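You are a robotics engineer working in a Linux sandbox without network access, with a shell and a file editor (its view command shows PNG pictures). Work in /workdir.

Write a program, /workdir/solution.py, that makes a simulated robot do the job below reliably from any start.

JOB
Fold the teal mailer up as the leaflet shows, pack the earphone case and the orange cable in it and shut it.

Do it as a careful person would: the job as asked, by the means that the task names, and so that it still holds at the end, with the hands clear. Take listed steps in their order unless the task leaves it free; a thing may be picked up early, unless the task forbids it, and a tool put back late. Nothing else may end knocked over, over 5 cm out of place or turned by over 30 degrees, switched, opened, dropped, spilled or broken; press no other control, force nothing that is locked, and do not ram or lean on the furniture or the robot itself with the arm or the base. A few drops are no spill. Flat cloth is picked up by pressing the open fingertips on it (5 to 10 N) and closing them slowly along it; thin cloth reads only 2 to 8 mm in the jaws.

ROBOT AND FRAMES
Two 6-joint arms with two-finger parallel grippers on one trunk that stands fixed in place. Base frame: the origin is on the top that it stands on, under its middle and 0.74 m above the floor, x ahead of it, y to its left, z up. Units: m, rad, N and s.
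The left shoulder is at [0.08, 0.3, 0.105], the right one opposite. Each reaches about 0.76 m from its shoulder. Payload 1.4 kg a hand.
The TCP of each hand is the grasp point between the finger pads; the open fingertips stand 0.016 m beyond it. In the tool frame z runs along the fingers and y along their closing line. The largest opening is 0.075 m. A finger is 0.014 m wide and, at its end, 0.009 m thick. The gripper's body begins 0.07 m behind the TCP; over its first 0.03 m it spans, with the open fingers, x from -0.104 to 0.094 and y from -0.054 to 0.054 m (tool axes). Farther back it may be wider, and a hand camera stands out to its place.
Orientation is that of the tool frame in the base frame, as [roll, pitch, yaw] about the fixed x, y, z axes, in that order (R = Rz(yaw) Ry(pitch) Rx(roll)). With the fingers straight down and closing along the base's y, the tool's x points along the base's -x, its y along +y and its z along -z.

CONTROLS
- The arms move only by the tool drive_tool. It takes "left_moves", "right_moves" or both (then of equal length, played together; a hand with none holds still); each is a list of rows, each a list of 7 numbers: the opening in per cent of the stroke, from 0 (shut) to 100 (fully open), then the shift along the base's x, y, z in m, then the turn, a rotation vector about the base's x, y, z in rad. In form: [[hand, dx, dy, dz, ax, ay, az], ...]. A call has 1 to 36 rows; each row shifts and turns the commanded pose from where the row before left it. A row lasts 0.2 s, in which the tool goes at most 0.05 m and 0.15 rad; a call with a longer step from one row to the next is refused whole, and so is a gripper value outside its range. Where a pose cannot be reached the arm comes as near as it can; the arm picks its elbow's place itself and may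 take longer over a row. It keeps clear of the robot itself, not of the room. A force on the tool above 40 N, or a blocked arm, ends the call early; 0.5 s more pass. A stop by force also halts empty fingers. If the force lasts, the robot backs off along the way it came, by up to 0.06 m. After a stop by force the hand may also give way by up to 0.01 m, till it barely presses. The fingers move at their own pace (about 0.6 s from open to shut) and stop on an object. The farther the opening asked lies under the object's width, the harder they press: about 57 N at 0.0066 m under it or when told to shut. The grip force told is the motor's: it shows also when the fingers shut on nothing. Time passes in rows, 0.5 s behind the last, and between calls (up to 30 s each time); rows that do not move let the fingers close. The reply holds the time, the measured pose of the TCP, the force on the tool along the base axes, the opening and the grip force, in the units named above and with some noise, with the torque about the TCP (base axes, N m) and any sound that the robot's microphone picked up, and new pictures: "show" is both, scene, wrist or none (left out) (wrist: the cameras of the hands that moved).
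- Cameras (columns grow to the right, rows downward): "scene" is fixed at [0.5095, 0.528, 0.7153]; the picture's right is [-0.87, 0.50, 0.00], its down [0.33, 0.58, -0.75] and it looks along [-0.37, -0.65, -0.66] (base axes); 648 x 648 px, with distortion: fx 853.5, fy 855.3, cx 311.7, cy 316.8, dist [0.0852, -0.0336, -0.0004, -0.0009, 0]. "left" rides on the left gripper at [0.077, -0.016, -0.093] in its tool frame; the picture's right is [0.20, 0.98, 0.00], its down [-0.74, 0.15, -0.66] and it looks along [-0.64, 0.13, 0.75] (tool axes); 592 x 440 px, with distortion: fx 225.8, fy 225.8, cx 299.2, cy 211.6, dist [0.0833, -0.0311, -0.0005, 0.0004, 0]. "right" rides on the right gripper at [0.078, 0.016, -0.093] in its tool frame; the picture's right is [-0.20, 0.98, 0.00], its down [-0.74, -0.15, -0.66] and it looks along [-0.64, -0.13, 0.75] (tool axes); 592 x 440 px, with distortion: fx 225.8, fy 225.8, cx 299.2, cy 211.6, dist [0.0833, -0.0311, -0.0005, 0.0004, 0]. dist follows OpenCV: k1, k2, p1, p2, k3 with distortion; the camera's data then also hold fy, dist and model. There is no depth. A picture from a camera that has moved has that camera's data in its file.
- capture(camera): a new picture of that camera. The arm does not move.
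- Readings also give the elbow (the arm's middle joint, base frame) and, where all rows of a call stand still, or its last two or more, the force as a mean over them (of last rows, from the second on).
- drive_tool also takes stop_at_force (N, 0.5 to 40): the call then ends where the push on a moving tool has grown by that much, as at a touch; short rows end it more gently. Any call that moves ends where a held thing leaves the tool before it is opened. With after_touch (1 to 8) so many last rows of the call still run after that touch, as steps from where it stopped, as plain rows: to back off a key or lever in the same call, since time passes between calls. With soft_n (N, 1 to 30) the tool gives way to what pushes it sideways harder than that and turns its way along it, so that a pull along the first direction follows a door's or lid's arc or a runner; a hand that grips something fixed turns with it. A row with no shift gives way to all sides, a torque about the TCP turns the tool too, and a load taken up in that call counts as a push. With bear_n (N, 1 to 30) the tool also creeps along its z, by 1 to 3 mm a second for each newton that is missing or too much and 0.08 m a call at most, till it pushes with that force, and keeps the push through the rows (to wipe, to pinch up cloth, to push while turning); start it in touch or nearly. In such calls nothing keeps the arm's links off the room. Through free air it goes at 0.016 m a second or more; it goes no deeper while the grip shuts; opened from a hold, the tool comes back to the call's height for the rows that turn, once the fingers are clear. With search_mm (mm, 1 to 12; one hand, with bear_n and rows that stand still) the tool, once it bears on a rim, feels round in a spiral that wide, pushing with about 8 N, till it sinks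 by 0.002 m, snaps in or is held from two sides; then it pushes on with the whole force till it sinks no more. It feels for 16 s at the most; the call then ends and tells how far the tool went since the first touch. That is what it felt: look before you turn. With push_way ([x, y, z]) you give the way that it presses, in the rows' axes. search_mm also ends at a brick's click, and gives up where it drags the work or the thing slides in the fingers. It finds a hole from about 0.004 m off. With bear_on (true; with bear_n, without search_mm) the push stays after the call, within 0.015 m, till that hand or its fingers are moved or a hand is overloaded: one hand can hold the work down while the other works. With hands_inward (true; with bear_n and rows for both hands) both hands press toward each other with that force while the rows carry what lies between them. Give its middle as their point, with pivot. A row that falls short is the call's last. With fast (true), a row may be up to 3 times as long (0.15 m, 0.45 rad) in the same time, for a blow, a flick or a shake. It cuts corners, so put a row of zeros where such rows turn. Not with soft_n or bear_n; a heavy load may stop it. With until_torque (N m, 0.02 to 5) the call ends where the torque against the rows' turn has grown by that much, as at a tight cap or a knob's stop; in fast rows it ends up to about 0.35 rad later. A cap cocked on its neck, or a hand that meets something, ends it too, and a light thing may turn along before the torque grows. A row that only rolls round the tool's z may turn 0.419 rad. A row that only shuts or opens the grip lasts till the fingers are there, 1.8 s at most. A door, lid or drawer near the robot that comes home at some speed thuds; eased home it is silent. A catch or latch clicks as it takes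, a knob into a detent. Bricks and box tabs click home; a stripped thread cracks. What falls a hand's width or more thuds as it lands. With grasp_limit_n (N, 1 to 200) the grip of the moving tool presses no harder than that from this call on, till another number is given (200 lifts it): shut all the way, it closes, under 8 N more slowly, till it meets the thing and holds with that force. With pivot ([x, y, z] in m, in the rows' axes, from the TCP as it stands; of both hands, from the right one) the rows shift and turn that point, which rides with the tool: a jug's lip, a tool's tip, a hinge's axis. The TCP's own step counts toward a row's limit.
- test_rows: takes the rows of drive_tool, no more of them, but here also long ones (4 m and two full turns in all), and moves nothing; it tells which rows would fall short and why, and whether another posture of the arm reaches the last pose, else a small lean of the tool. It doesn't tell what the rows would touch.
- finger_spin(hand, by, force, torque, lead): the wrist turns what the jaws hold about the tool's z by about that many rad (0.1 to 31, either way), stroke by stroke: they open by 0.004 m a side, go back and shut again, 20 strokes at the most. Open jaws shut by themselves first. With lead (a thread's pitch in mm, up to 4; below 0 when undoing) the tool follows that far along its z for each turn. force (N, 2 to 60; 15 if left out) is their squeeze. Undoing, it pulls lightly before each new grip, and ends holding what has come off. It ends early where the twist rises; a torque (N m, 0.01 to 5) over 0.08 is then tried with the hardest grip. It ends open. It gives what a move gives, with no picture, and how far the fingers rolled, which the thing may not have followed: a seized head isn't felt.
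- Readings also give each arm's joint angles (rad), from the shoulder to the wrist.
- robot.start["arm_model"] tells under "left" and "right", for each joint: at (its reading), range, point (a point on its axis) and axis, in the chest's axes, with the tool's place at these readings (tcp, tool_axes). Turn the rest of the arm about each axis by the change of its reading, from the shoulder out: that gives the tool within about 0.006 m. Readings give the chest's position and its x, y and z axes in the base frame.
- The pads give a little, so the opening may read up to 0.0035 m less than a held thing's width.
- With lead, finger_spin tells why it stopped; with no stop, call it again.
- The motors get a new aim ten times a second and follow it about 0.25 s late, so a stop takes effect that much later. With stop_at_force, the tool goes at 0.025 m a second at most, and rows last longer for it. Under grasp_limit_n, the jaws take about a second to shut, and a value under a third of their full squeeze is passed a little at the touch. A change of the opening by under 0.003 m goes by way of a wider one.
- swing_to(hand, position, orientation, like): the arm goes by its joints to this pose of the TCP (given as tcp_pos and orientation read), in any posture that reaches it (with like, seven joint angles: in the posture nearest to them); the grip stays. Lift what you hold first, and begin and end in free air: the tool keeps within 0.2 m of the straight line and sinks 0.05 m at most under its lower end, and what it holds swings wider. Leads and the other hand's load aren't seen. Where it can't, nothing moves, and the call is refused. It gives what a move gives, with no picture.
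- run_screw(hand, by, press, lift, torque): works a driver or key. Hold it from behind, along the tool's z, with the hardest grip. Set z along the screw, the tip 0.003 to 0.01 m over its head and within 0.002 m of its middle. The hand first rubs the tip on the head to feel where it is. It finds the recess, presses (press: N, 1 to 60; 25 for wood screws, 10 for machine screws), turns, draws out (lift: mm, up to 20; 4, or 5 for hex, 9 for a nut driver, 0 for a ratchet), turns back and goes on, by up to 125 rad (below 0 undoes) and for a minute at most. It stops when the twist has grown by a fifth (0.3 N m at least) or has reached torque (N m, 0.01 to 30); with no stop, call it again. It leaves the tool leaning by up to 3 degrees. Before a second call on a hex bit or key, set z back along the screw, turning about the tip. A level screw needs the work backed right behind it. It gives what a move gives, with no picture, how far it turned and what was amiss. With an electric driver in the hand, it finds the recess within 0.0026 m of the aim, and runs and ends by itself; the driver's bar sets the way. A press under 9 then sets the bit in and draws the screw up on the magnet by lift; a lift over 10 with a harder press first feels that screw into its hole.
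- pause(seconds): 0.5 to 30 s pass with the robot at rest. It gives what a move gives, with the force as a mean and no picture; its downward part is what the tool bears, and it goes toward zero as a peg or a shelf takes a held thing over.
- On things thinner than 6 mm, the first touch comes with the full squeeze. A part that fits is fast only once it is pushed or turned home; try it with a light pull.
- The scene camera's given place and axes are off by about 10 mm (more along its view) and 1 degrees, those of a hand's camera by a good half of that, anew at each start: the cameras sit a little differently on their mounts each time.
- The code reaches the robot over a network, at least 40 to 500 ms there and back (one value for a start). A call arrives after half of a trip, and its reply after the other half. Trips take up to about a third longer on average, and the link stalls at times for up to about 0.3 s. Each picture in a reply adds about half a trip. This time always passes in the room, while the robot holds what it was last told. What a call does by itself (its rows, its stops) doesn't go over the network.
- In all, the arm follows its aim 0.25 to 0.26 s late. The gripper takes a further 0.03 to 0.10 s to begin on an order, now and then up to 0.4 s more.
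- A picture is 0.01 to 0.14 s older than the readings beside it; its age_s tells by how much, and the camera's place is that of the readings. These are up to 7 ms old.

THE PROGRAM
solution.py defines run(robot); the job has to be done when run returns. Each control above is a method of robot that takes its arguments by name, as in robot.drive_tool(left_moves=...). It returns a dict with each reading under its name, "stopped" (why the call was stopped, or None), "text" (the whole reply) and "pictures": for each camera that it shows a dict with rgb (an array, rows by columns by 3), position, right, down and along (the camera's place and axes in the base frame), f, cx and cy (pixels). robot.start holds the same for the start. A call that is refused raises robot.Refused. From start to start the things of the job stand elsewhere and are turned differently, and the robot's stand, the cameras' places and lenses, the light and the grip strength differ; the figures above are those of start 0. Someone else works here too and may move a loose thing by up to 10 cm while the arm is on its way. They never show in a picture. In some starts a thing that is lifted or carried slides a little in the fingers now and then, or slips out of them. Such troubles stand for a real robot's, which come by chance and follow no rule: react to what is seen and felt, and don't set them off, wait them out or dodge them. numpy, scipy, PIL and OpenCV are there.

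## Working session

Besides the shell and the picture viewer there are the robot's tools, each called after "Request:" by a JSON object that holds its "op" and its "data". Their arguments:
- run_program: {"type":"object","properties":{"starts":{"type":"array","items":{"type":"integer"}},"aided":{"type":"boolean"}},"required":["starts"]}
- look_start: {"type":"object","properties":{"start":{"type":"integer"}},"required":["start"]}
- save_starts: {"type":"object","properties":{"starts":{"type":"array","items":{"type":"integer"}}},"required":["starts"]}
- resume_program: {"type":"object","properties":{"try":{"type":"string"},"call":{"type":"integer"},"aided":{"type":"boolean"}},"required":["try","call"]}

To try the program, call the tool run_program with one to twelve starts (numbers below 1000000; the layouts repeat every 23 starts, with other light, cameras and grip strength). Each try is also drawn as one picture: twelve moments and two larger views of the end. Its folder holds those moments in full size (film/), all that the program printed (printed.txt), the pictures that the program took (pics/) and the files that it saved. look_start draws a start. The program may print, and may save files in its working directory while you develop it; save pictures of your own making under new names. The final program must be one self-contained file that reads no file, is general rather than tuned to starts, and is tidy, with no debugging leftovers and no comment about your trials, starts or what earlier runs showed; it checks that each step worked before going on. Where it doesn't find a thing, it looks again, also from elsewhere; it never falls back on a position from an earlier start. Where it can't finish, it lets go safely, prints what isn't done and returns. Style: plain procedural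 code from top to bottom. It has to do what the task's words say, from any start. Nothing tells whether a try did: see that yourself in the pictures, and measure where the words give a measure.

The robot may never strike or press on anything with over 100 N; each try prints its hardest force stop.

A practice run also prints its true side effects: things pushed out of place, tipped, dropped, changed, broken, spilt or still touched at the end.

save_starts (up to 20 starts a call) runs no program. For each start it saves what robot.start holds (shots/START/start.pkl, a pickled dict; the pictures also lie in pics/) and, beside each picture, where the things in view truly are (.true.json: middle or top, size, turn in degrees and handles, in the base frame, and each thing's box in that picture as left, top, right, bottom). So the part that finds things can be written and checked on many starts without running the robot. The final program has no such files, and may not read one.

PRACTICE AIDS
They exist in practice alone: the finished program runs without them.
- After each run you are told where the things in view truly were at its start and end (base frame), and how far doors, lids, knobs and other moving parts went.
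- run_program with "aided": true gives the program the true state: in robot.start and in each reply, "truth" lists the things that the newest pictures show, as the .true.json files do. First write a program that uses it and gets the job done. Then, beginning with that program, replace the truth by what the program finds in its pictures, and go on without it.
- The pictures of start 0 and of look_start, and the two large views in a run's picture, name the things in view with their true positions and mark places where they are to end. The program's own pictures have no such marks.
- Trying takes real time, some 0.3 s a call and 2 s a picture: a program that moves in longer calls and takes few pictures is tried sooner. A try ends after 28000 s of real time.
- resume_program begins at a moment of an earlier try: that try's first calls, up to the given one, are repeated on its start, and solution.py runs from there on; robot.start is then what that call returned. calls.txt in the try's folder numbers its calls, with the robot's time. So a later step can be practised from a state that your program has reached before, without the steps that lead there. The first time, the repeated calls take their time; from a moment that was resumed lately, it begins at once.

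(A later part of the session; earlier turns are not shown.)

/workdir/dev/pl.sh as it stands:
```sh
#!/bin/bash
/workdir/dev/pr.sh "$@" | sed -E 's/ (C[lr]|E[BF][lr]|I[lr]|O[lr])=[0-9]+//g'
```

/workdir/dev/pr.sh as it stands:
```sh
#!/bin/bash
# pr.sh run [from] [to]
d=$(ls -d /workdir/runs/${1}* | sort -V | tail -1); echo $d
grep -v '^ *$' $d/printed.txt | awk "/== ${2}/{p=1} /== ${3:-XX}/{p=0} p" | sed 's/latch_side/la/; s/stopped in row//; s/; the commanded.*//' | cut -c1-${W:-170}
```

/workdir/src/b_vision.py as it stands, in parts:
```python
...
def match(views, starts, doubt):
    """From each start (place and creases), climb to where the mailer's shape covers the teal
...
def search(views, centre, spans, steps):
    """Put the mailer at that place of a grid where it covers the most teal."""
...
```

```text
truly, at the end (base frame, m): teal mailer middle [0.332, 0.022, 0.002], turned 102.0 degrees; earphone case middle [0.241, 0.295, 0.01], turned 101.0 degrees; teal mailer inside top [0.328, 0.021, 0.003], turned 102.0 degrees; orange cable middle [0.155, -0.442, 0.009], turned 168.0 degrees; teal mailer right inner wall middle [0.293, 0.212, 0.002], turned to -0.0 degrees (shut 90.0, open 0.0); teal mailer right lid wing middle [0.237, 0.11, 0.118], turned to -0.1 degrees (shut 90.0, open 0.0); teal mailer right wall top middle [0.3, 0.179, 0.002], turned to 0.6 degrees (shut 90.0, open 0.0); teal mailer left lid wing middle [0.283, -0.095, 0.119], turned to 8.8 degrees (shut 90.0, open 0.0); teal mailer left inner wall middle [0.371, -0.168, 0.002], turned to 0.0 degrees (shut 90.0, open 0.0); teal mailer right outer wall middle [0.307, 0.145, 0.002], turned to 0.0 degrees (shut 90.0, open 0.0); teal mailer right back ear middle [0.236, 0.116, 0.029],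 turned to -33.7 degrees (shut 90.0, open 0.0); teal mailer right front ear middle [0.347, 0.124, 0.034], turned to 75.1 degrees (shut 90.0, open 0.0); teal mailer left back ear middle [0.281, -0.101, 0.029], turned to -33.5 degrees (shut 90.0, open 0.0); teal mailer left wall top middle [0.364, -0.134, 0.002], turned to 0.0 degrees (shut 90.0, open 0.0); teal mailer left outer wall middle [0.357, -0.1, 0.002], turned to 0.1 degrees (shut 90.0, open 0.0); teal mailer left front ear middle [0.42, -0.076, 0.031], turned to -18.4 degrees (shut 90.0, open 0.0)
truly, parts that move: teal mailer left front ear turns from 90 (shut) to 0 (open) degrees: -0 at the start, -36.4 to 0.1 on the way, -18.4 at the end; teal mailer left wall top turns from 90 (shut) to 0 (open) degrees: 0 at the start, 0 to 0.1 on the way, 0 at the end; teal mailer left outer wall turns from 90 (shut) to 0 (open) degrees: -0 at the start, -0 to 0.2 on the way, 0.1 at the end; teal mailer left inner wall turns from 90 (shut) to 0 (open) degrees: 0 at the start, 0 to 0 on the way, 0 at the end; teal mailer front wall turns from 90 (shut) to 0 (open) degrees: 0 at the start, -1.9 to 150.4 on the way, 85.5 at the end; teal mailer left back ear turns from 90 (shut) to 0 (open) degrees: 0 at the start, -69.3 to 0.2 on the way, -33.5 at the end; teal mailer right front ear turns from 90 (shut) to 0 (open) degrees: -0 at the start, -42.3 to 159 on the way, 75.1 at the end; teal mailer back wall turns from 90 (shut) to 0 (open) degrees: -0 at the start, -0.7 to 159.8 on the way, 80.9 at the end

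start 35: the program ran to its end; ended at 932 s after 543 calls; force stops 0; side effects: none; picture: runs/087_start35/film.png
truly, at the start (base frame, m): teal mailer middle [0.22, -0.061, 0.002], turned 79.0 degrees; earphone case middle [0.196, 0.227, 0.01], turned 74.0 degrees; teal mailer inside top [0.216, -0.061, 0.003], turned 79.0 degrees; orange cable middle [0.254, -0.411, 0.009], turned -178.0 degrees; yellow cloth middle [0.181, -0.615, 0.006]; teal mailer right front ear middle [0.327, 0.035, 0.002], turned to -0.0 degrees (shut 90.0, open 0.0); teal mailer left inner wall middle [0.184, -0.252, 0.002], turned to 0.0 degrees (shut 90.0, open 0.0); teal mailer right outer wall middle [0.243, 0.061, 0.002], turned to -0.0 degrees (shut 90.0, open 0.0); blue towel middle [-0.093, -0.617, 0.01]; teal mailer left wall top middle [0.19, -0.218, 0.002], turned to 0.0 degrees (shut 90.0, open 0.0); teal mailer left outer wall middle [0.197, -0.184, 0.002], turned to -0.0 degrees (shut 90.0, open 0.0); teal mailer left front ear middle [0.284, -0.191, 0.002], turned to -0.0 degrees (shut 90.0, open 0.0); teal mailer left back ear middle [0.113, -0.158, 0.002], turned to 0.0 degrees (shut 90.0, open 0.0); teal mailer front wall middle [0.306, -0.078, 0.002], turned to 0.0 degrees (shut 90.0, open 0.0); teal mailer left lid wing middle [0.029, -0.132, 0.002], turned to 0.0 degrees (shut 90.0, open 0.0); teal mailer back wall middle [0.133, -0.045, 0.002], turned to -0.0 degrees (shut 90.0, open 0.0)
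truly, at the end (base frame, m): teal mailer middle [0.307, 0.001, 0.002], turned 90.0 degrees; teal mailer right wall top middle [0.307, 0.092, 0.065], turned to 89.6 degrees (shut 90.0, open 0.0); teal mailer left wall top middle [0.306, -0.089, 0.065], turned to 83.3 degrees (shut 90.0, open 0.0); teal mailer right outer wall middle [0.307, 0.095, 0.033], turned to 89.5 degrees (shut 90.0, open 0.0); teal mailer right inner wall middle [0.307, 0.088, 0.034], turned to 89.8 degrees (shut 90.0, open 0.0); teal mailer right lid wing middle [0.302, 0.078, 0.039], turned to 103.1 degrees (shut 90.0, open 0.0); teal mailer left outer wall middle [0.306, -0.092, 0.033], turned to 89.6 degrees (shut 90.0, open 0.0); teal mailer right front ear middle [0.342, 0.091, 0.034], turned to 89.5 degrees (shut 90.0, open 0.0); teal mailer left inner wall middle [0.306, -0.085, 0.034], turned to 96.0 degrees (shut 90.0, open 0.0); teal mailer left front ear middle [0.341, -0.089, 0.034], turned to 89.5 degrees (shut 90.0, open 0.0); teal mailer lid middle [0.302, 0.001, 0.062], turned to 95.4 degrees (shut 90.0, open 0.0); teal mailer back wall middle [0.249, 0.002, 0.033], turned to 87.0 degrees (shut 90.0, open 0.0); teal mailer tuck flap middle [0.359, 0.001, 0.032], turned to 83.6 degrees (shut 90.0, open 0.0); teal mailer front wall middle [0.367, 0.001, 0.033], turned to 84.0 degrees (shut 90.0, open 0.0); yellow cloth middle [0.181, -0.615, 0.006]
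truly, parts that move: teal mailer right front ear turns from 90 (shut) to 0 (open) degrees: -0 at the start, -44.7 to 155 on the way, 89.5 at the end; teal mailer left inner wall turns from 90 (shut) to 0 (open) degrees: 0 at the start, 0 to 111.7 on the way, 96 at the end; teal mailer right outer wall turns from 90 (shut) to 0 (open) degrees: -0 at the start, -0.1 to 90.7 on the way, 89.5 at the end; teal mailer left wall top turns from 90 (shut) to 0 (open) degrees: 0 at the start, 0 to 92.5 on the way, 83.3 at the end; teal mailer left outer wall turns from 90 (shut) to 0 (open) degrees: -0 at the start, -0 to 91.3 on the way, 89.6 at the end; teal mailer left front ear turns from 90 (shut) to 0 (open) degrees: -0 at the start, -36.5 to 157.6 on the way, 89.5 at the end; teal mailer left back ear turns from 90 (shut) to 0 (open) degrees: 0 at the start, -65.9 to 172 on the way, 89.5 at the end; teal mailer front wall turns from 90 (shut) to 0 (open) degrees: 0 at the start, -1.9 to 151 on the way, 84 at the end

start 38: the program ran to its end; ended at 727 s after 402 calls; force stops 1, the hardest at 40 N; side effects: none; picture: runs/087_start38/film.png
truly, at the start (base frame, m): teal mailer middle [0.247, 0.07, 0.002], turned 121.0 degrees; earphone case middle [0.208, 0.341, 0.01], turned 81.0 degrees; teal mailer inside top [0.244, 0.068, 0.003], turned 121.0 degrees; orange cable middle [0.255, -0.263, 0.009], turned 170.0 degrees; teal mailer right front ear middle [0.263, 0.213, 0.002], turned to -0.0 degrees (shut 90.0, open 0.0); teal mailer front wall middle [0.323, 0.115, 0.002], turned to 0.0 degrees (shut 90.0, open 0.0); teal mailer left inner wall middle [0.346, -0.097, 0.002], turned to 0.0 degrees (shut 90.0, open 0.0); teal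 mailer left wall top middle [0.329, -0.068, 0.002], turned to 0.0 degrees (shut 90.0, open 0.0); teal mailer right outer wall middle [0.184, 0.177, 0.002], turned to -0.0 degrees (shut 90.0, open 0.0); teal mailer right wall top middle [0.166, 0.207, 0.002], turned to 0.0 degrees (shut 90.0, open 0.0); teal mailer right inner wall middle [0.149, 0.237, 0.002], turned to 0.0 degrees (shut 90.0, open 0.0); teal mailer left outer wall middle [0.311, -0.038, 0.002], turned to -0.0 degrees (shut 90.0, open 0.0); yellow cloth middle [0.181, -0.465, 0.006]; teal mailer left front ear middle [0.381, 0.015, 0.002], turned to -0.0 degrees (shut 90.0, open 0.0); teal mailer left back ear middle [0.232, -0.073, 0.002], turned to 0.0 degrees (shut 90.0, open 0.0); teal mailer left lid wing middle [0.151, -0.11, 0.002], turned to 0.0 degrees (shut 90.0, open 0.0)
truly, at the end (base frame, m): teal mailer left wall top middle [0.309, -0.098, 0.065], turned to 79.4 degrees (shut 90.0, open 0.0); teal mailer left outer wall middle [0.309, -0.101, 0.033], turned to 89.6 degrees (shut 90.0, open 0.0); teal mailer left inner wall middle [0.309, -0.094, 0.035], turned to 99.8 degrees (shut 90.0, open 0.0); teal mailer right wall top middle [0.321, 0.082, 0.065], turned to 85.8 degrees (shut 90.0, open 0.0); teal mailer left front ear middle [0.344, -0.1, 0.034], turned to 89.5 degrees (shut 90.0, open 0.0); teal mailer right outer wall middle [0.321, 0.085, 0.033], turned to 89.5 degrees (shut 90.0, open 0.0); yellow cloth middle [0.181, -0.465, 0.006]; teal mailer right inner wall middle [0.321, 0.078, 0.034], turned to 93.5 degrees (shut 90.0, open 0.0); teal mailer right lid wing middle [0.314, 0.069, 0.039], turned to 103.2 degrees (shut 90.0, open 0.0); teal mailer right front ear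 middle [0.356, 0.08, 0.034], turned to 89.6 degrees (shut 90.0, open 0.0); teal mailer lid middle [0.31, -0.008, 0.062], turned to 95.8 degrees (shut 90.0, open 0.0); teal mailer back wall middle [0.257, -0.004, 0.033], turned to 86.6 degrees (shut 90.0, open 0.0); teal mailer front wall middle [0.375, -0.012, 0.033], turned to 83.5 degrees (shut 90.0, open 0.0); blue towel middle [-0.093, -0.467, 0.01]
truly, parts that move: teal mailer right front ear turns from 90 (shut) to 0 (open) degrees: -0 at the start, -40.2 to 160.7 on the way, 89.6 at the end; teal mailer front wall turns from 90 (shut) to 0 (open) degrees: 0 at the start, -1.8 to 149.8 on the way, 83.5 at the end; teal mailer left inner wall turns from 90 (shut) to 0 (open) degrees: 0 at the start, 0 to 111.8 on the way, 99.8 at the end; teal mailer left wall top turns from 90 (shut) to 0 (open) degrees: 0 at the start, 0 to 93.2 on the way, 79.4 at the end; teal mailer right outer wall turns from 90 (shut) to 0 (open) degrees: -0 at the start, -0.1 to 90.7 on the way, 89.5 at the end; teal mailer right wall top turns from 90 (shut) to 0 (open) degrees: 0 at the start, 0 to 98.3 on the way, 85.8 at the end; teal mailer right inner wall turns from 90 (shut) to 0 (open) degrees: 0 at the start, 0 to 110.2 on the way, 93.5 at the end; teal mailer left outer wall turns from 90 (shut) to 0 (open) degrees: -0 at the start, -0 to 91.1 on the way, 89.6 at the end

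start 39: the program ran to its end; ended at 707 s after 418 calls; force stops 0; side effects: none; picture: runs/087_start39/film.png
truly, at the start (base frame, m): teal mailer middle [0.182, -0.076, 0.002], turned 77.0 degrees; earphone case middle [0.148, 0.215, 0.01], turned 98.0 degrees; teal mailer inside top [0.179, -0.075, 0.003], turned 77.0 degrees; orange cable middle [0.228, -0.438, 0.009], turned 178.0 degrees; yellow cloth middle [0.181, -0.615, 0.006]; blue towel middle [-0.093, -0.617, 0.01]; teal mailer right wall top middle [0.218, 0.08, 0.002], turned to 0.0 degrees (shut 90.0, open 0.0); teal mailer left inner wall middle [0.139, -0.265, 0.002], turned to 0.0 degrees (shut 90.0, open 0.0); teal mailer right front ear middle [0.292, 0.017, 0.002], turned to -0.0 degrees (shut 90.0, open 0.0); teal mailer right outer wall middle [0.21, 0.046, 0.002], turned to -0.0 degrees (shut 90.0, open 0.0); teal mailer left wall top middle [0.147, -0.232, 0.002], turned to 0.0 degrees (shut 90.0, open 0.0); teal mailer left front ear middle [0.241, -0.207, 0.002], turned to -0.0 degrees (shut 90.0, open 0.0); teal mailer left outer wall middle [0.155, -0.198, 0.002], turned to -0.0 degrees (shut 90.0, open 0.0); teal mailer right back ear middle [0.123, 0.056, 0.002], turned to 0.0 degrees (shut 90.0, open 0.0); teal mailer left back ear middle [0.072, -0.169, 0.002], turned to 0.0 degrees (shut 90.0, open 0.0); teal mailer front wall middle [0.268, -0.095, 0.002], turned to 0.0 degrees (shut 90.0, open 0.0)
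truly, at the end (base frame, m): teal mailer right wall top middle [0.302, 0.093, 0.065], turned to 87.3 degrees (shut 90.0, open 0.0); teal mailer left wall top middle [0.304, -0.088, 0.065], turned to 85.6 degrees (shut 90.0, open 0.0); teal mailer right outer wall middle [0.302, 0.096, 0.033], turned to 89.5 degrees (shut 90.0, open 0.0); teal mailer right inner wall middle [0.302, 0.089, 0.034], turned to 92.0 degrees (shut 90.0, open 0.0); teal mailer left outer wall middle [0.304, -0.091, 0.033], turned to 89.5 degrees (shut 90.0, open 0.0); teal mailer right lid wing middle [0.297, 0.079, 0.04], turned to 103.2 degrees (shut 90.0, open 0.0); teal mailer right front ear middle [0.337, 0.093, 0.034], turned to 89.5 degrees (shut 90.0, open 0.0); teal mailer left inner wall middle [0.304, -0.084, 0.034], turned to 93.7 degrees (shut 90.0, open 0.0); teal mailer left front ear middle [0.339, -0.087, 0.034], turned to 89.5 degrees (shut 90.0, open 0.0); teal mailer lid middle [0.298, 0.002, 0.062], turned to 95.2 degrees (shut 90.0, open 0.0); teal mailer back wall middle [0.245, 0.002, 0.033], turned to 87.2 degrees (shut 90.0, open 0.0); teal mailer tuck flap middle [0.355, 0.003, 0.032], turned to 83.8 degrees (shut 90.0, open 0.0); teal mailer front wall middle [0.363, 0.003, 0.033], turned to 83.7 degrees (shut 90.0, open 0.0); yellow cloth middle [0.181, -0.615, 0.006]
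truly, parts that move: teal mailer right wall top turns from 90 (shut) to 0 (open) degrees: 0 at the start, 0 to 98.8 on the way, 87.3 at the end; teal mailer left inner wall turns from 90 (shut) to 0 (open) degrees: 0 at the start, -0.1 to 111.2 on the way, 93.7 at the end; teal mailer right front ear turns from 90 (shut) to 0 (open) degrees: -0 at the start, -42.1 to 157.4 on the way, 89.5 at the end; teal mailer right outer wall turns from 90 (shut) to 0 (open) degrees: -0 at the start, -0.1 to 90.7 on the way, 89.5 at the end; teal mailer left wall top turns from 90 (shut) to 0 (open) degrees: 0 at the start, 0 to 91.5 on the way, 85.6 at the end; teal mailer left front ear turns from 90 (shut) to 0 (open) degrees: -0 at the start, -36 to 159.3 on the way, 89.5 at the end; teal mailer left outer wall turns from 90 (shut) to 0 (open) degrees: -0 at the start, -0 to 90.9 on the way, 89.5 at the end; teal mailer right back ear turns from 90 (shut) to 0 (open) degrees: 0 at the start, -70.6 to 172 on the way, 89.5 at the end

start 43: the program ran to its end; ended at 749 s after 424 calls; force stops 0; side effects: none; picture: runs/087_start43/film.png
truly, at the start (base frame, m): teal mailer middle [0.191, -0.044, 0.002], turned 64.0 degrees; earphone case middle [0.157, 0.198, 0.01], turned 109.0 degrees; teal mailer inside top [0.187, -0.043, 0.003], turned 64.0 degrees; orange cable middle [0.184, -0.409, 0.009], turned 170.0 degrees; yellow cloth middle [0.181, -0.615, 0.006]; teal mailer right inner wall middle [0.275, 0.131, 0.002], turned to 0.0 degrees (shut 90.0, open 0.0); teal mailer right wall top middle [0.26, 0.1, 0.002], turned to 0.0 degrees (shut 90.0, open 0.0); teal mailer right outer wall middle [0.245, 0.068, 0.002], turned to -0.0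 degrees (shut 90.0, open 0.0); teal mailer right front ear middle [0.319, 0.022, 0.002], turned to -0.0 degrees (shut 90.0, open 0.0); blue towel middle [-0.093, -0.617, 0.01]; teal mailer right back ear middle [0.163, 0.097, 0.002], turned to 0.0 degrees (shut 90.0, open 0.0); teal mailer left inner wall middle [0.107, -0.219, 0.002], turned to 0.0 degrees (shut 90.0, open 0.0); teal mailer left front ear middle [0.219, -0.186, 0.002], turned to -0.0 degrees (shut 90.0, open 0.0); teal mailer left wall top middle [0.122, -0.188, 0.002], turned to 0.0 degrees (shut 90.0, open 0.0); teal mailer right lid wing middle [0.079, 0.126, 0.002], turned to 0.0 degrees (shut 90.0, open 0.0); teal mailer left outer wall middle [0.137, -0.157, 0.002], turned to -0.0 degrees (shut 90.0, open 0.0)
truly, at the end (base frame, m): teal mailer middle [0.294, 0.004, 0.002], turned 90.0 degrees; teal mailer right wall top middle [0.294, 0.095, 0.065], turned to 87.6 degrees (shut 90.0, open 0.0); teal mailer left wall top middle [0.293, -0.086, 0.065], turned to 83.0 degrees (shut 90.0, open 0.0); teal mailer right outer wall middle [0.294, 0.098, 0.033], turned to 89.5 degrees (shut 90.0, open 0.0); teal mailer right inner wall middle [0.294, 0.091, 0.034], turned to 91.7 degrees (shut 90.0, open 0.0); teal mailer left outer wall middle [0.293, -0.089, 0.033], turned to 89.6 degrees (shut 90.0, open 0.0); teal mailer right lid wing middle [0.288, 0.081, 0.039], turned to 103.1 degrees (shut 90.0, open 0.0); teal mailer right front ear middle [0.329, 0.094, 0.034], turned to 89.5 degrees (shut 90.0, open 0.0); teal mailer left inner wall middle [0.293, -0.082, 0.034], turned to 96.3 degrees (shut 90.0, open 0.0); teal mailer left front ear middle [0.328, -0.086, 0.034], turned to 89.5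 degrees (shut 90.0, open 0.0); teal mailer lid middle [0.288, 0.004, 0.062], turned to 96.0 degrees (shut 90.0, open 0.0); teal mailer back wall middle [0.235, 0.005, 0.033], turned to 86.4 degrees (shut 90.0, open 0.0); teal mailer tuck flap middle [0.345, 0.004, 0.032], turned to 82.9 degrees (shut 90.0, open 0.0); teal mailer front wall middle [0.354, 0.004, 0.033], turned to 83.7 degrees (shut 90.0, open 0.0); yellow cloth middle [0.181, -0.615, 0.006]
truly, parts that move: teal mailer right inner wall turns from 90 (shut) to 0 (open) degrees: 0 at the start, 0 to 110.9 on the way, 91.7 at the end; teal mailer right wall top turns from 90 (shut) to 0 (open) degrees: 0 at the start, 0 to 98.6 on the way, 87.6 at the end; teal mailer right outer wall turns from 90 (shut) to 0 (open) degrees: -0 at the start, -0.1 to 90.7 on the way, 89.5 at the end; teal mailer right front ear turns from 90 (shut) to 0 (open) degrees: -0 at the start, -42.4 to 159.6 on the way, 89.5 at the end; teal mailer right back ear turns from 90 (shut) to 0 (open) degrees: 0 at the start, -71.8 to 172 on the way, 89.5 at the end; teal mailer left inner wall turns from 90 (shut) to 0 (open) degrees: 0 at the start, 0 to 111.2 on the way, 96.3 at the end; teal mailer left front ear turns from 90 (shut) to 0 (open) degrees: -0 at the start, -36.2 to 158.9 on the way, 89.5 at the end; teal mailer left wall top turns from 90 (shut) to 0 (open) degrees: 0 at the start, 0 to 91.1 on the way, 83 at the end
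```

```bash
cd /workdir; cp -r src /tmp/src_087; for d in runs/087*; do echo $d; grep -E "Trouble|Not done|FAILED|REACH|STOP|folded, packed|FIT" $d/printed.txt | grep -v "held thing" | cut -c1-130 | uniq -c | sed 's/^ *//' | paste -sd'|' | cut -c1-900; done
```

```text
runs/087_start23
1 FIT 0.94|1 FIT 0.97|1    REACH left   row 6 (row 6: the arm would meet the robot's body; short by 0.022 m and 0.087 rad)|1    REACH left   row 1 (row 1: the arm would meet the robot's body; short by 0.02 m and 0.035 rad)|1    REACH left   row 1 (row 1: the arm would meet the robot's body; short by 0.016 m and 0.017 rad)|1    REACH left   row 1 (row 1: the arm would meet the robot's body; short by 0.017 m and 0.017 rad)|4 Trouble in rolling the left wall: the side wall's tabs have not clicked|1 Not done: rolling the left wall, rolling the right wall, squaring the box, packing the earphone case, packing the orange cable, sh
runs/087_start24
1 FIT 0.97|1 FIT 0.96|1 The mailer is folded, packed and shut.
runs/087_start26
1 FIT 0.95|1 FIT 0.96|1    REACH left   row 6 (row 6: the arm would meet the robot's body; short by 0.013 m and 0.052 rad)|1    REACH left   row 1 (row 1: the arm would meet the robot's body; short by 0.016 m and 0.035 rad)|1    REACH left   row 1 (row 1: the arm would meet the robot's body; short by 0.018 m and 0.017 rad)|1 The mailer is folded, packed and shut.
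runs/087_start27
2 FIT 0.96|1    REACH left   row 6 (row 6: the arm would meet the robot's body; short by 0.011 m and 0.035 rad)|1    REACH left   row 1 (row 1: the arm would meet the robot's body; short by 0.014 m and 0.017 rad)|1 The mailer is folded, packed and shut.
runs/087_start30
2 FIT 0.96|1    REACH left   row 6 (row 6: the arm would meet the robot's body; short by 0.011 m and 0.052 rad)|1    REACH left   row 1 (row 1: the arm would meet the robot's body; short by 0.013 m and 0.017 rad)|1 The mailer is folded, packed and shut.
runs/087_start32
1 FIT 0.92|1 FIT 0.96|1    REACH left   row 6 (row 6: the arm would meet the robot's body; short by 0.023 m and 0.087 rad)|1    REACH left   row 1 (row 1: the arm would meet the robot's body; short by 0.013 m and 0.035 rad)|1    REACH left   row 1 (row 1: the arm would meet the robot's body; short by 0.016 m and 0.017 rad)|1    REACH left   row 1 (row 1: the arm would meet the robot's body; short by 0.017 m and 0.017 rad)|1    REACH left   row 1 (row 1: the arm would meet the robot's body; short by 0.019 m and 0.017 rad)|1 Trouble in folding in the left ears: an ear still stands out|1    REACH left   row 5 (row 5: the arm would meet the robot's body; short by 0.015 m and 0.052 rad)|2    REACH left   row 1 (row 1: the arm would meet the robot's body; short by 0.016 m and 0.052 rad)|2    REACH left   row 1 (row 1: the arm would meet the robot's body; short by 0.017 m and 0.035 rad)|1    RE
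runs/087_start35
1 FIT 0.98|2 Trouble in laying the mailer at the table's edge: the mailer does not come to the table's edge|1 FIT 0.95|1 The mailer is folded, packed and shut.
runs/087_start38
1 FIT 0.97|1 FIT 0.96|1    REACH left   row 6 (row 6: the arm would meet the robot's body; short by 0.008 m and 0.035 rad)|1    REACH left   row 1 (row 1: the arm would meet the robot's body; short by 0.011 m and 0.017 rad)|1    STOP stopped in row 2 (right hand): the force on the tool passed its limit at 40 N (the readings are from after the|1 The mailer is folded, packed and shut.
runs/087_start39
1 FIT 0.97|1 FIT 0.96|1 The mailer is folded, packed and shut.
runs/087_start43
1 FIT 0.97|1 FIT 0.96|1    REACH left   row 6 (row 6: the arm would meet the robot's body; short by 0.014 m and 0.052 rad)|1 The mailer is folded, packed and shut.
```

```bash
cd /workdir; W=140 dev/pl.sh 087_start32 earsL | head -30; W=150 dev/pr.sh 087_start23 sideL | head -48;  W=120 dev/pl.sh 087_start35 edge back | head -24
```

```text
/workdir/runs/087_start32
== earsL 109 t219
[110] grip_front:3 r(61,-48,18) e(-1,0,-4) w2 | 333,29,5  B=92 F=85
[114] LOOK grip_front:5 333,29,5 B=92 EBr=-34 EFl=-22 EFr=-19 F=85 Wr=9 || off 0,-1,0  [0.88]
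[115] fold_ears:4 l(-1,201,101) e(-1,2,1) w0 | 333,29,5  
   REACH left   row 6 (row 6: the arm would meet the robot's body; short by 0.023 m and 0.087 rad)
   REACH left   row 1 (row 1: the arm would meet the robot's body; short by 0.013 m and 0.035 rad)
   REACH left   row 1 (row 1: the arm would meet the robot's body; short by 0.016 m and 0.017 rad)
[118] fold_back_ear:5 l(-89,182,36) e(17,58,18) w0 | 333,29,5  
   REACH left   row 1 (row 1: the arm would meet the robot's body; short by 0.017 m and 0.017 rad)
   REACH left   row 1 (row 1: the arm would meet the robot's body; short by 0.019 m and 0.017 rad)
[121] fold_back_ear:7 l(-38,67,22) e(-12,-3,3) w0 | 335,27,5  
[122] push_home:4 l(-52,56,21) e(-5,0,1) w0 | 335,27,5  B=80
[124] fold_back_ear:10 l(-22,160,51) e(-2,-1,1) w0 | 334,28,5  
[125] fold_front_ear:8 l(102,127,26) e(2,-1,4) w0 | 334,28,5  
[126] fold_front_ear:9 l(36,67,30) e(7,-4,6) w0 | 327,26,6 
[127] push_home:4 l(38,59,28) e(2,-1,4) w0 | 328,27,6 
[129] fold_front_ear:12 l(21,130,37) e(-2,0,-3) w0 | 328,27,6 
[130] fold_front_ear:13 l(22,160,98) e(-2,-1,-2) w0 | 328,27,6  
[131] release_front:1 r(43,-130,96) e(0,-1,-4) w30 | 328,27,6  
[132] fold_ears:12 l(28,165,125) e(0,0,0) w75 r(23,-165,120) e(0,0,-5) w75 | 328,27,6  
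[136] LOOK fold_ears:13 328,27,6 B=81 EBl=-34 EBr=-34 EFr=-18 F=84 Wr=9 || off 1,0,0  [0.88]
Trouble in folding in the left ears: an ear still stands out
[137] withdraw:16 l(28,180,212) e(-1,-2,-2) w75 | 328,27,6  
[138] withdraw:16 r(22,-180,202) e(0,2,-6) w75 | 328,27,6  
[139] withdraw:19 l(27,208,213) e(0,-1,1) w75 | 328,27,6  
[140] withdraw:19 r(22,-211,199) e(0,0,-2) w75 | 328,27,6  
[141] withdraw:20 l(-40,268,141) e(0,-1,1) w75 r(-101,-308,138) e(0,0,-2) w75 | 328,27,6  
[146] regroup:7 l(20,166,126) e(0,2,1) w75 r(19,-168,123) e(-1,-2,-2) w75 | 328,27,6  
[150] LOOK regroup:8 328,27,6 B=81 EBl=-34 EBr=-34 EFr=-18 F=84 Wr=9 || off 0,0,0  [0.91]
/workdir/runs/087_start23
== sideL 157 t325
[158] grip_front:3 r(60,-47,26) e(0,-2,4) w3 | 321,25,3  
[162] LOOK grip_front:5 321,25,3 B=92 EBr=102 EFl=94 EFr=94 F=85 L=3 Wr=11 || off 1,-1,-1  [0.87]
[163] carry:6 l(9,218,99) e(0,1,-1) w0 r(61,-48,26) e(3,2,4) w3 | 318,21,2  
[167] LOOK raise_side:14 318,21,2 B=91 EBr=102 EFl=94 EFr=94 F=86 L=3 Wr=11 || off 0,-1,0  [0.9]
[168] raise_side:18 l(23,202,13) e(1,1,-2) w0 r(60,-51,32) e(0,-2,2) w3 | 315,18,4 tilt9 Or=9
[169] raise_side:19 r(59,-50,22) e(0,-3,0) w3 | 316,20,4 tilt3 B=91 Cl=6 F=88 Il=6 Ol=12 Or=1
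[170] raise_side:20 l(10,141,92) e(3,1,-4) w0 | 316,19,4 tilt2 Ol=60
[171] carry:6 l(6,141,93) e(2,-1,-3) w0 r(60,-46,26) e(1,-3,4) w3 | 295,22,13  F=85 Ol=62
[175] LOOK raise_side:22 295,22,13 B=91 Cl=6 EBl=102 EBr=102 EFl=94 EFr=94 F=85 Il=5 Ol=62 || off 0,-1,1  [0.85]
[176] raise_side:24 l(4,122,77) e(0,1,-4) w75 r(58,-49,21) e(0,-18,-1) w3 | 297,5,15  B=79 Cl=5 Il=4 Ol=84 Wl=4
[177] raise_side:26 l(3,85,63) e(3,-2,-1) w61 | 297,5,15  Cl=50 EFl=99 Il=12 Ol=91
[178] la:6 l(3,82,54) e(5,-4,-1) w59 t34 g0 sum175.0 | 296,5,15  Cl=72
[179] release_front:1 r(41,-116,99) e(1,-1,-1) w30 | 296,5,15  EFl=97 Il=10
[180] la:8 r(22,-150,125) e(3,0,0) w75 t-0 g0 sumnan | 296,5,15  
[184] LOOK la:9 296,5,15 B=79 Cl=74 EBl=102 EBr=102 EFl=97 EFr=94 F=86 Il=10 L=2 Ol=91 Wl=4 Wr=11 || off 0,-1,0 B=9 Il=12 Wl=-31 Wr=-23 [0.65]
   STOP  8 (left hand): the held thing left the tool
[186] la:10 l(1,80,33) e(5,-4,-3) w33 t3 g0 sum234.2 | 290,-4,16  Cl=68 EBl=89 EFl=89 F=80 Il=78 Ol=88
[187] la:13 l(0,83,32) e(7,-7,0) w23 t-3 g4 sum250.8 | 290,-3,15  Cl=62 EBl=93 EFl=93 Il=98 Ol=90
[188] la:14 l(1,90,32) e(6,-13,0) w8 t-1 g45 sum270.1 | 291,-12,15  B=81 EBl=90 EFl=90 Il=118
[189] la:16 l(0,90,34) e(8,-28,1) w8 t-4 g47 sum270.1 | 295,-23,14 tilt1 
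[190] la:17 l(-1,91,36) e(7,-42,2) w9 t-6 g52 sum270.1 | 297,-33,14 tilt1 
[191] la:19 l(0,91,28) e(8,-38,-4) w10 t-3 g10 sum270.0 | 297,-34,14  
[192] la:20 l(1,91,32) e(5,-15,0) w9 t-1 g12 sum270.1 | 288,-16,14 tilt1 
[193] la:24 l(-1,98,71) e(1,2,-5) w38 t8 g0 sum167.7 | 290,-15,5  Cl=43 EBl=88 EFl=87 Il=70 Ol=55
[194] la:27 l(0,186,122) e(0,1,-3) w75 t-0 g0 sum164.3 | 290,-15,5  Ol=52
[198] LOOK la:28 290,-15,5 B=81 Cl=43 EBl=88 EBr=102 EFl=87 EFr=93 F=81 Il=70 Ol=52 Wl=4 Wr=11 || off 1,0,0 Cl=24 EFl=-11 Il=55 Ol=42 Wl=-12 Wr=-64 [0
[199] press_side:8 l(5,88,66) e(4,1,0) w0 | 290,-15,5  Il=75
[200] press_side:10 l(-1,89,79) e(-1,2,-1) w0 | 290,-15,5  EBl=89 EFl=88 Il=70
[201] press_side:8 l(4,87,64) e(4,1,-2) w0 | 290,-15,5  EBl=92 EFl=91 Il=76
[202] press_side:10 l(0,88,77) e(0,1,-3) w0 | 290,-15,5  EBl=93 EFl=93 F=82 Il=70
[203] press_side:8 l(23,85,64) e(2,-2,-2) w0 | 290,-15,5  EBl=96 EFl=95 Il=76
[204] press_side:10 l(20,86,78) e(-2,0,-2) w0 | 289,-15,5  EBl=98 Il=70
[205] press_side:8 l(-7,88,64) e(3,1,-2) w0 | 289,-15,5  Cl=44 EFl=97 Il=75
[206] press_side:10 l(-11,87,79) e(0,1,-1) w0 | 289,-15,5  Cl=43 EBl=100 EFl=96 Il=70
[207] press_side:12 l(22,167,122) e(0,2,-3) w75 | 289,-15,5  
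Trouble in rolling the left wall: the side wall's tabs have not clicked
[208] withdraw:16 l(23,186,205) e(1,2,-5) w75 | 289,-15,5  
[209] withdraw:16 r(55,-140,209) e(-1,1,-3) w75 | 289,-15,5  
[210] withdraw:19 l(24,211,202) e(1,1,-3) w75 | 289,-15,5  
[211] withdraw:19 r(41,-210,205) e(-1,1,-4) w75 | 289,-15,5  
[212] withdraw:20 l(-4,308,139) e(0,2,-1) w75 r(-51,-272,142) e(1,0,2) w75 | 289,-15,5  
[217] regroup:7 l(17,168,122) e(-1,3,-3) w75 r(20,-165,125) e(-1,0,0) w75 | 289,-15,5  
[221] LOOK regroup:8 289,-15,5 B=82 Cl=43 EBl=100 EBr=102 EFl=96 EFr=93 F=83 Il=70 Ol=51 Wl=4 Wr=11 || off 0,0,0 Cl=52 EFl=-11 Il=67 Ol=56 [0.84]
[222] grip_front:3 r(60,-43,22) e(-1,0,0) w2 | 284,-19,7  B=83 F=85
[226] LOOK grip_front:5 285,-18,7 B=83 Cl=43 EBl=100 EBr=102 EFl=95 EFr=93 F=85 Il=69 Ol=51 Wl=4 || off -1,-1,0 Cl=52 EFl=-11 Il=67 Ol=57 [0.73]
[227] carry:6 l(6,145,97) e(2,0,-3) w75 r(59,-45,23) e(0,-3,1) w2 | 294,21,14  
/workdir/runs/087_start35
== edge 28 t37
[29] drag:7 l(82,169,71) e(0,1,1) w0 r(81,-167,72) e(-1,1,2) w0 | 221,-58,-10  
[33] LOOK drag:8 221,-58,-10  || off -2,-1,0  [0.92]
[34] drag:11 l(86,136,-2) e(1,1,2) w0 r(83,-149,1) e(-2,-20,5) w0 | 216,-61,-10  
[35] carry:6 l(206,178,-3) e(0,-1,1) w0 r(203,-86,-3) e(1,-1,1) w0 | 223,-18,1  
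[36] drag:13 l(207,218,55) e(-1,1,-5) w0 r(202,-123,57) e(1,0,-3) w0 | 223,-18,1  
[37] drag:14 l(128,220,109) e(3,2,-1) w75 r(122,-121,109) e(3,1,-1) w75 | 223,-18,1  
[41] LOOK drag:15 223,-18,1  || off 1,1,0  [0.92]
[42] drag:7 l(84,170,72) e(1,0,2) w0 r(83,-165,71) e(0,2,1) w0 | 223,-18,1  
[46] LOOK drag:8 223,-18,1  || off -1,0,0  [0.92]
[47] drag:11 l(81,150,-3) e(-1,10,1) w0 r(86,-147,2) e(0,-22,6) w0 | 221,-24,0  
[48] carry:6 l(89,151,-4) e(-4,14,0) w0 r(87,-146,-3) e(-7,-19,1) w0 | 334,27,0  EFr=-4 F=-2
[49] drag:13 l(93,174,55) e(-1,1,-5) w0 r(89,-170,56) e(0,-3,-4) w0 | 336,28,1  EFr=-1
[50] drag:14 l(13,175,109) e(1,1,-1) w75 r(9,-168,109) e(3,-2,-1) w75 | 336,28,1  
[54] LOOK drag:15 336,28,1 F=-2 || off 2,1,0  [0.96]
[55] drag:7 l(85,167,70) e(0,-1,0) w0 r(82,-166,71) e(0,2,1) w0 | 336,28,1  
[59] LOOK drag:8 336,28,1 F=-2 || off -1,2,0  [0.93]
[60] drag:11 l(93,115,-3) e(1,0,1) w0 r(78,-149,-3) e(2,0,1) w0 | 331,42,4 
[61] carry:6 l(104,111,-3) e(0,-1,1) w0 r(86,-149,-2) e(0,2,2) w0 | 331,44,4  
[62] drag:13 l(107,128,54) e(-2,-1,-6) w0 r(62,-207,56) e(0,2,-4) w0 | 337,60,8  EFl=-2
[63] drag:14 l(29,141,108) e(2,1,-2) w75 r(-15,-197,110) e(4,0,0) w75 | 337,60,8  
[67] LOOK drag:15 337,60,8 EFl=-2 F=-2 || off 2,1,-1  [0.95]
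[68] drag:7 l(85,166,70) e(-1,-1,0) w0 r(81,-166,71) e(-1,2,1) w0 | 337,60,8  
```

```bash
cd /workdir; W=120 dev/pr.sh 087_start23 sideL | sed -n '49,68p' | grep -v LOOK; python3 - <<'E'
import glob,re
for d in sorted(glob.glob('/workdir/runs/087*')):
    a={};out=[]
    for l in open(d+'/printed.txt'):
        if 'LOOK' not in l:
            for k,v in re.findall(r' ([A-Z][A-Za-z]*)=(-?\d+)',l): a[k]=int(v)
        m=re.match(r'\[\d+\] (latch_side|press_side):(\d+) ([lr]).* w(\d+)',l)
        if l.startswith('=='): out.append('\n  ') if 'side' in l else None
        if 'click' in l and 'HEARD' in l: out.append('CLICK%d'%l.count('click'))
        if m and (m[1],m[2]) in (('latch_side','6'),('latch_side','10'),('latch_side','13'),('latch_side','14'),('latch_side','17'),('latch_side','19'),('latch_side','24'),('press_side','8')): out.append(f"{m[1][0]}{m[2]}:C{a.get('C'+m[3])}"+(f"w{m[4]}" if m[2]=='14' else '')+(f"B{a['B']}" if m[2]=='6' else '')+('t'+re.search(r'tilt(\d+)',l)[1] if 'tilt' in l else ''))
        if 'Trouble' in l and 'wall' in l: out.append('\n  ')
    print(d[-2:],' '.join(out))
E
```

```text
[232] gather_side:7 l(-7,73,61) e(-2,8,-2) w75 r(58,-45,20) e(3,-2,-2) w2 | 295,20,14  Ol=75
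[233] la:6 l(-5,77,47) e(2,6,-8) w59 t31 g0 sum189.3 | 295,20,14  Ol=77
[234] release_front:1 r(37,-130,99) e(-1,-1,-1) w30 | 295,20,14  Ol=76
[235] la:8 r(19,-165,124) e(1,-1,-1) w75 t-0 g0 sumnan | 295,20,14  
[240] la:10 l(-6,74,53) e(3,-13,17) w36 t8 g22 sum203.7 | 292,10,14  B=92 Cl=-10 EBl=131 EFl=104 Il=122 L=-2 Ol=91 Wl=-2
[241] la:13 l(-6,76,54) e(2,-19,22) w34 t4 g52 sum204.5 | 292,9,15  EBl=129 Il=125 L=-4
[242] la:14 l(-8,90,36) e(-2,-8,5) w8 t-2 g57 sum269.8 | 288,8,14  B=89 Cl=55 EBl=90 EFl=90 L=0 Wl=3
[243] la:16 l(-7,90,37) e(0,-22,5) w9 t-4 g57 sum270.0 | 290,-2,13  Cl=58 Il=121
[244] la:17 l(-9,91,36) e(1,-36,3) w10 t-8 g57 sum269.9 | 293,-13,12 tilt1 
[245] la:19 l(-7,92,30) e(3,-31,-2) w10 t-5 g14 sum270.0 | 293,-13,12  Cl=60 Il=119 L=-2
[246] la:20 l(-7,91,33) e(1,-13,1) w9 t-2 g14 sum270.0 | 287,2,11  
[247] la:24 l(-5,100,72) e(-1,3,-6) w38 t7 g0 sum169.1 | 286,1,4  Cl=27 EFl=87 Il=82 L=0 Ol=60
[248] la:27 l(1,185,123) e(0,2,-2) w75 t-0 g0 sum156.4 | 286,1,4  Il=78 Ol=52
[253] press_side:8 l(2,89,64) e(3,2,-2) w0 | 286,1,4  B=87 Cl=30 Il=90
[254] press_side:10 l(-1,88,77) e(0,1,-3) w0 | 286,1,4  Cl=28 EFl=89 Il=82
[255] press_side:8 l(3,88,63) e(4,1,-3) w0 | 286,1,4  Cl=30 EFl=91 Il=91 Ol=50
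[256] press_side:10 l(-2,88,79) e(-2,1,-1) w0 | 285,1,4  Cl=28 Il=82
23 
   l6:C72B79 l10:C68 l13:C62 l14:C62w8 l17:C62t1 l19:C62 l24:C43 p8:C43 p8:C43 p8:C43 p8:C44 
   l6:C43B83 l10:C-10 l13:C-10 l14:C55w8 l17:C58t1 l19:C60 l24:C27 p8:C30 p8:C30 p8:C30 p8:C30 
   l6:C26B86 l10:C-6 l13:C-13 l14:C50w8 l17:C58 l19:C60 l24:C26 p8:C29 p8:C29 p8:C29 p8:C29 
   l6:C27B85 l10:C-16 l13:C-8 l14:C-5w22 l13:C-1 l14:C9w15 l13:C25 l14:C56w8 l17:C58t1 l19:C60 l24:C26 p8:C28 p8:C28 p8:C29 p8:C27 
  
24 
   l6:C76B91 l10:C98 l13:C98 l14:C70w8 l17:C75t1 CLICK2 l19:C80 l24:C80 p8:C86 
   l6:C77B84 l10:C90 l13:C90 l14:C69w9 l17:C75t1 CLICK2 l19:C80 l24:C80 p8:C80
26 
   l6:C78B91 l10:C95 l13:C98 l14:C70w8 l17:C74t1 CLICK2 l19:C80 l24:C80 p8:C86 
   l6:C78B84 l10:C90 l13:C90 l14:C66w9 l17:C73t1 CLICK2 l19:C80 l24:C80 p8:C85
27 
   l6:C76B91 l10:C98 l13:C98 l14:C71w9 l17:C76 l19:C76 l24:C76 CLICK2 p8:C87 
   l6:C79B85 l10:C93 l13:C93t1 l14:C69w9 l17:C72t2 CLICK2 l19:C80 l24:C80 p8:C84
30 
   l6:C79B91 l10:C97 l13:C97 l14:C68w9 l17:C73t1 CLICK2 l19:C80 l24:C80 p8:C86 
   l6:C77B84 l10:C90 l13:C90 l14:C68w8 l17:C73t1 l19:C79 l24:C79 CLICK2 p8:C84
32 
35 
   l6:C82B91 l10:C98 l13:C98 l14:C69w9 l17:C75 CLICK2 l19:C80 l24:C80 p8:C91 
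   l6:C77B84 l10:C92 l13:C92 l14:C68w9 l17:C73t1 l19:C79 CLICK2 l24:C79 p8:C84
38 
   l6:C78B92 l10:C98 l13:C98 l14:C70w8 l17:C74t1 CLICK2 l19:C80 l24:C80 p8:C86 
   l6:C74B85 l10:C93 l13:C93 l14:C68w9 l17:C71t2 CLICK2 l19:C80 l24:C80 p8:C80
39 
   l6:C77B91 l10:C97 l13:C97 l14:C69w8 l17:C73 l19:C78 CLICK2 l24:C80 p8:C89 
   l6:C77B84 l10:C91 l13:C91 l14:C69w8 l17:C74t1 l19:C74 l24:C74 CLICK2 p8:C86
43 
   l6:C80B92 l10:C98 l13:C98 l14:C69w8 l17:C76 CLICK2 l19:C80 l24:C80 p8:C89 
   l6:C76B84 l10:C90 l13:C90 l14:C69w8 l17:C74t1 l19:C77 l24:C77 CLICK2 p8:C84
```

```bash
cd /workdir; grep -B3 -A4 "force on the tool" runs/087_start38/printed.txt | cut -c1-130; python3 - <<'E'
import glob,re,collections,numpy as np
R=collections.defaultdict(list)
for d in sorted(glob.glob('/workdir/runs/087*')):
    if d[-2:] in ('23','32'): continue
    for l in open(d+'/printed.txt'):
        m=re.match(r'\[\d+\] LOOK (\S+) .*\|\| off (\S+) (.*)\[(.*)\]',l)
        if m: R[m[1]].append((np.array(eval(m[2])),m[3].strip(),eval('['+m[4]+']'),d[-2:]))
for k,v in R.items():
    print(k,len(v),np.abs([x[0] for x in v]).max(0),min(x[2][0] for x in v),'|',' ; '.join(x[3]+':'+x[1] for x in v if x[1])[:170])
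E
for d in runs/087*; do grep -A1 -E "pack:2[0-9]" $d/printed.txt | grep SPOT | sed 's/ *SPOT//' | paste -sd' '; done
```

```text
[229] latch_side:14 r(-5,-91,31) e(3,13,0) w9 t-1 g25 sum270.3 | 294,-5,-14  Cr=68 Ir=112 Or=90
[230] latch_side:16 r(-5,-91,34) e(5,22,2) w9 t-5 g57 sum270.4 | 295,0,-13 tilt1 Cr=71 Ir=109
[231] latch_side:17 r(-6,-91,36) e(3,37,2) w10 t-7 g58 sum270.5 | 297,11,-13 tilt2 F=84
   STOP stopped in row 2 (right hand): the force on the tool passed its limit at 40 N (the readings are from after the
   HEARD click, click
[233] latch_side:19 r(-5,-93,25) e(7,35,-7) w10 t-5 g11 sum270.7 | 299,15,-12  Cr=80 Ir=101
[234] latch_side:20 r(-3,-91,29) e(6,12,-3) w10 t-3 g14 sum270.7 | 291,-5,-12 tilt1 
[235] latch_side:24 r(7,-103,64) e(2,-6,-10) w38 t4 g0 sum268.8 | 294,-5,-10  
drag:8 18 [2 3 1] 0.91 | 
drag:15 18 [2 2 1] 0.92 | 
raise_back:33 8 [1 1 1] 0.9 | 
raise_front:20 8 [1 1 1] 0.89 | 
set_back:20 8 [0 1 1] 0.88 | 
grip_front:5 40 [2 2 1] 0.82 | 24:EFr=-19 ; 38:EBl=-12
fold_ears:13 16 [1 2 0] 0.85 | 24:EFr=-11
raise_side:14 16 [2 1 1] 0.82 | 24:Wr=-9 ; 39:Wl=-8
raise_side:22 16 [2 2 1] 0.77 | 38:Wl=10 ; 39:Ir=9 ; 43:Cl=10
latch_side:9 16 [1 2 1] 0.78 | 24:Il=11 ; 24:Ir=12 ; 26:Il=12 ; 26:Ir=12 ; 27:Il=11 ; 27:Ir=12 ; 30:Il=13 ; 30:Ir=12 ; 35:Cl=-11 Il=14 ; 35:EFr=-8 Ir=12 ; 38:Il=12 ; 38:Ir=13 ; 39:Cl=-16 Il=8 ; 39:Ir=1
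latch_side:28 16 [1 1 1] 0.78 | 24:EFl=-11 ; 26:EFl=90 ; 26:EFr=78 ; 27:EFl=90 ; 27:EBr=-12 ; 30:EBl=-10 ; 35:EFl=90 ; 35:EFr=89 ; 38:EFl=93 ; 38:EBl=-10 EBr=74 ; 39:Cl=-8 ; 43:EFl=-9
roll_side:13 16 [1 1 1] 0.82 | 38:EBl=-10
raise_side:17 8 [2 2 0] 0.83 | 
centre:5 8 [1 1 1] 0.81 | 38:EBl=-11
fetch:7 16 [1 2 1] 0.79 | 35:Cl=-8 ; 38:EBl=-11 ; 38:EBl=-11 ; 43:Wl=8
pack:22 16 [1 2 1] 0.73 | 35:Cl=-8 ; 35:Cl=-9 ; 38:EBl=-11 ; 38:EBl=-11 ; 39:EFl=-9
hold_lid:4 8 [1 2 1] 0.8 | 26:Wl=41 ; 35:Cl=-10 ; 38:Wl=23 ; 39:Cl=-8 ; 43:Cl=-8
fold_wings:7 8 [2 1 1] 0.82 | 35:Cl=-10 ; 38:Wl=-8 ; 39:Cl=-8
break_tuck:13 8 [2 1 1] 0.76 | 35:Cl=-10 T=16 ; 38:T=14 Wl=-9 ; 39:Cl=-9 T=19
take_corner:10 8 [1 2 1] 0.79 | 26:Cl=-8 ; 35:Cl=-10 ; 39:Cl=-9
shut_lid:11 8 [2 1 1] 0.74 | 26:Cl=-9 ; 35:Cl=-10 ; 38:Wl=-10 ; 39:Cl=-9 Wl=-10
shut_lid:18 3 [1 1 1] 0.76 | 35:Cl=-10 T=12 Wr=9
regroup:8 2 [2 1 0] 0.95 | 
```

```bash
cd /workdir; for d in runs/087*; do grep -B2 -E "LOOK pack" $d/printed.txt | grep -E "SPOT|LOOK" | sed -E 's/ *SPOT (earphone|orange)//; s/.*LOOK pack:22 (\S+).*/box \1/' | paste -sd' '; done; grep -h "LOOK shut_lid:18" runs/087*/printed.txt | sed -E 's/ (C[lr]|E[BF][lr]|I[lr]|O[lr])=[0-9]+//g' | cut -c1-150; W=110 dev/pl.sh 087_start30 lid | sed -n '/take_corner:10/,$p' | tail -12; for d in runs/087*; do grep -c SPOT $d/printed.txt; done | paste -sd' '
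```

```text
 case [317.   32.   90.    0.9] ('315,36,13', 88) box 304,4,-2  cable [279.   -7.   90.    0.7] ('278,-9,12', -89) box 304,4,-2
 case [322.   29.   90.    0.9] ('319,31,13', 87) box 309,1,-3  cable [285.  -10.   90.    0.7] ('282,-11,12', -92) box 309,1,-3
 case [302.   24.   90.    0.9] ('299,26,13', 90) box 294,-5,-1  cable [272.1 -19.   95.7   0.5] ('267,-22,16', -82) box 294,-5,-1
 case [322.   31.   90.    0.9] ('319,33,13', 87) box 307,3,-2  cable [282.8   2.2  86.9   0.7] ('280,-1,12', -93) box 307,3,-2

 case [320.   29.   90.    0.9] ('318,32,13', 88) box 309,2,-1  cable [285.  -11.   90.    0.7] ('281,-14,12', -90) box 309,2,-1
 case [320.   26.   90.    0.9] ('317,30,13', 89) box 306,0,-1  cable [286.  -19.   90.    0.6] ('283,-20,12', -91) box 306,0,-1
 case [317.   32.   90.    0.9] ('315,34,13', 88) box 305,5,-1  cable [281.   -6.   90.    0.7] ('279,-8,12', -90) box 305,5,-1
 case [320.   29.   90.    0.9] ('317,30,13', 89) box 305,0,-1  cable [281.9  -8.9  88.2   0.7] ('278,-10,12', -93) box 305,0,-1
[404] LOOK shut_lid:18 298,8,1 B=89 F=85 L=88 T=85 Wl=104 Wr=104 [0.86]
[415] LOOK shut_lid:18 313,3,0 B=86 F=85 L=91 T=92 Wl=100 Wr=100 [0.85]
[419] LOOK shut_lid:18 301,9,3 B=88 F=84 L=94 T=85 Wl=103 || off 0,1,-1  [0.78]
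[448] LOOK shut_lid:18 303,7,-2 B=86 F=85 L=91 T=84 Wl=104 Wr=96 [0.79]
[542] LOOK shut_lid:18 306,6,1 B=87 F=84 L=95 T=84 Wl=103 Wr=103 || off 1,1,0 Cl=-10 T=12 Wr=9 [0.84]
[401] LOOK shut_lid:18 317,-9,-4 B=85 F=85 L=91 T=84 Wl=92 Wr=100 [0.8]
[417] LOOK shut_lid:18 312,5,1 B=88 F=86 L=89 T=83 Wl=92 Wr=96 [0.88]
[423] LOOK shut_lid:18 301,3,0 B=86 F=84 L=96 T=83 Wl=103 Wr=103 || off 0,0,0  [0.76]
[433] shut_lid:10 l(30,7,77) e(-9,4,-12) w40 | 301,4,-1  L=78 T=113
[434] shut_lid:10 l(34,6,79) e(-8,3,1) w39 | 300,4,-1  T=110
[438] LOOK shut_lid:11 300,4,-1 B=87 F=86 L=77 T=110 Wl=103 Wr=103 
[439] shut_lid:12 l(29,7,76) e(-8,1,-2) w52 | 300,4,-1  F=83 L=77 T=104
[440] shut_lid:13 l(27,8,71) e(-7,4,-11) w58 | 302,6,-2  L=96 T=83
[441] shut_lid:14 l(26,9,73) e(-8,4,-5) w60 | 302,5,-2  
[443] shut_lid:16 l(42,17,138) e(-7,5,-12) w59 | 302,5,-2  
[444] shut_lid:17 l(10,169,111) e(-4,4,-14) w75 r(20,-165,126) e(-1,0,1) w75 | 302,5,-2  
[448] LOOK shut_lid:18 303,7,-2 B=86 F=85 L=91
[449] run:8 l(-53,286,128) e(-1,4,-12) w75 r(-35,-296,139) e(-1,2,-1) w75 |   
The mailer is folded, packed and shut.
END 449 t736 None B=87 F=84 L=96 T=83 Wr=103
4 11 14 15 15 5 14 11 15 16
```

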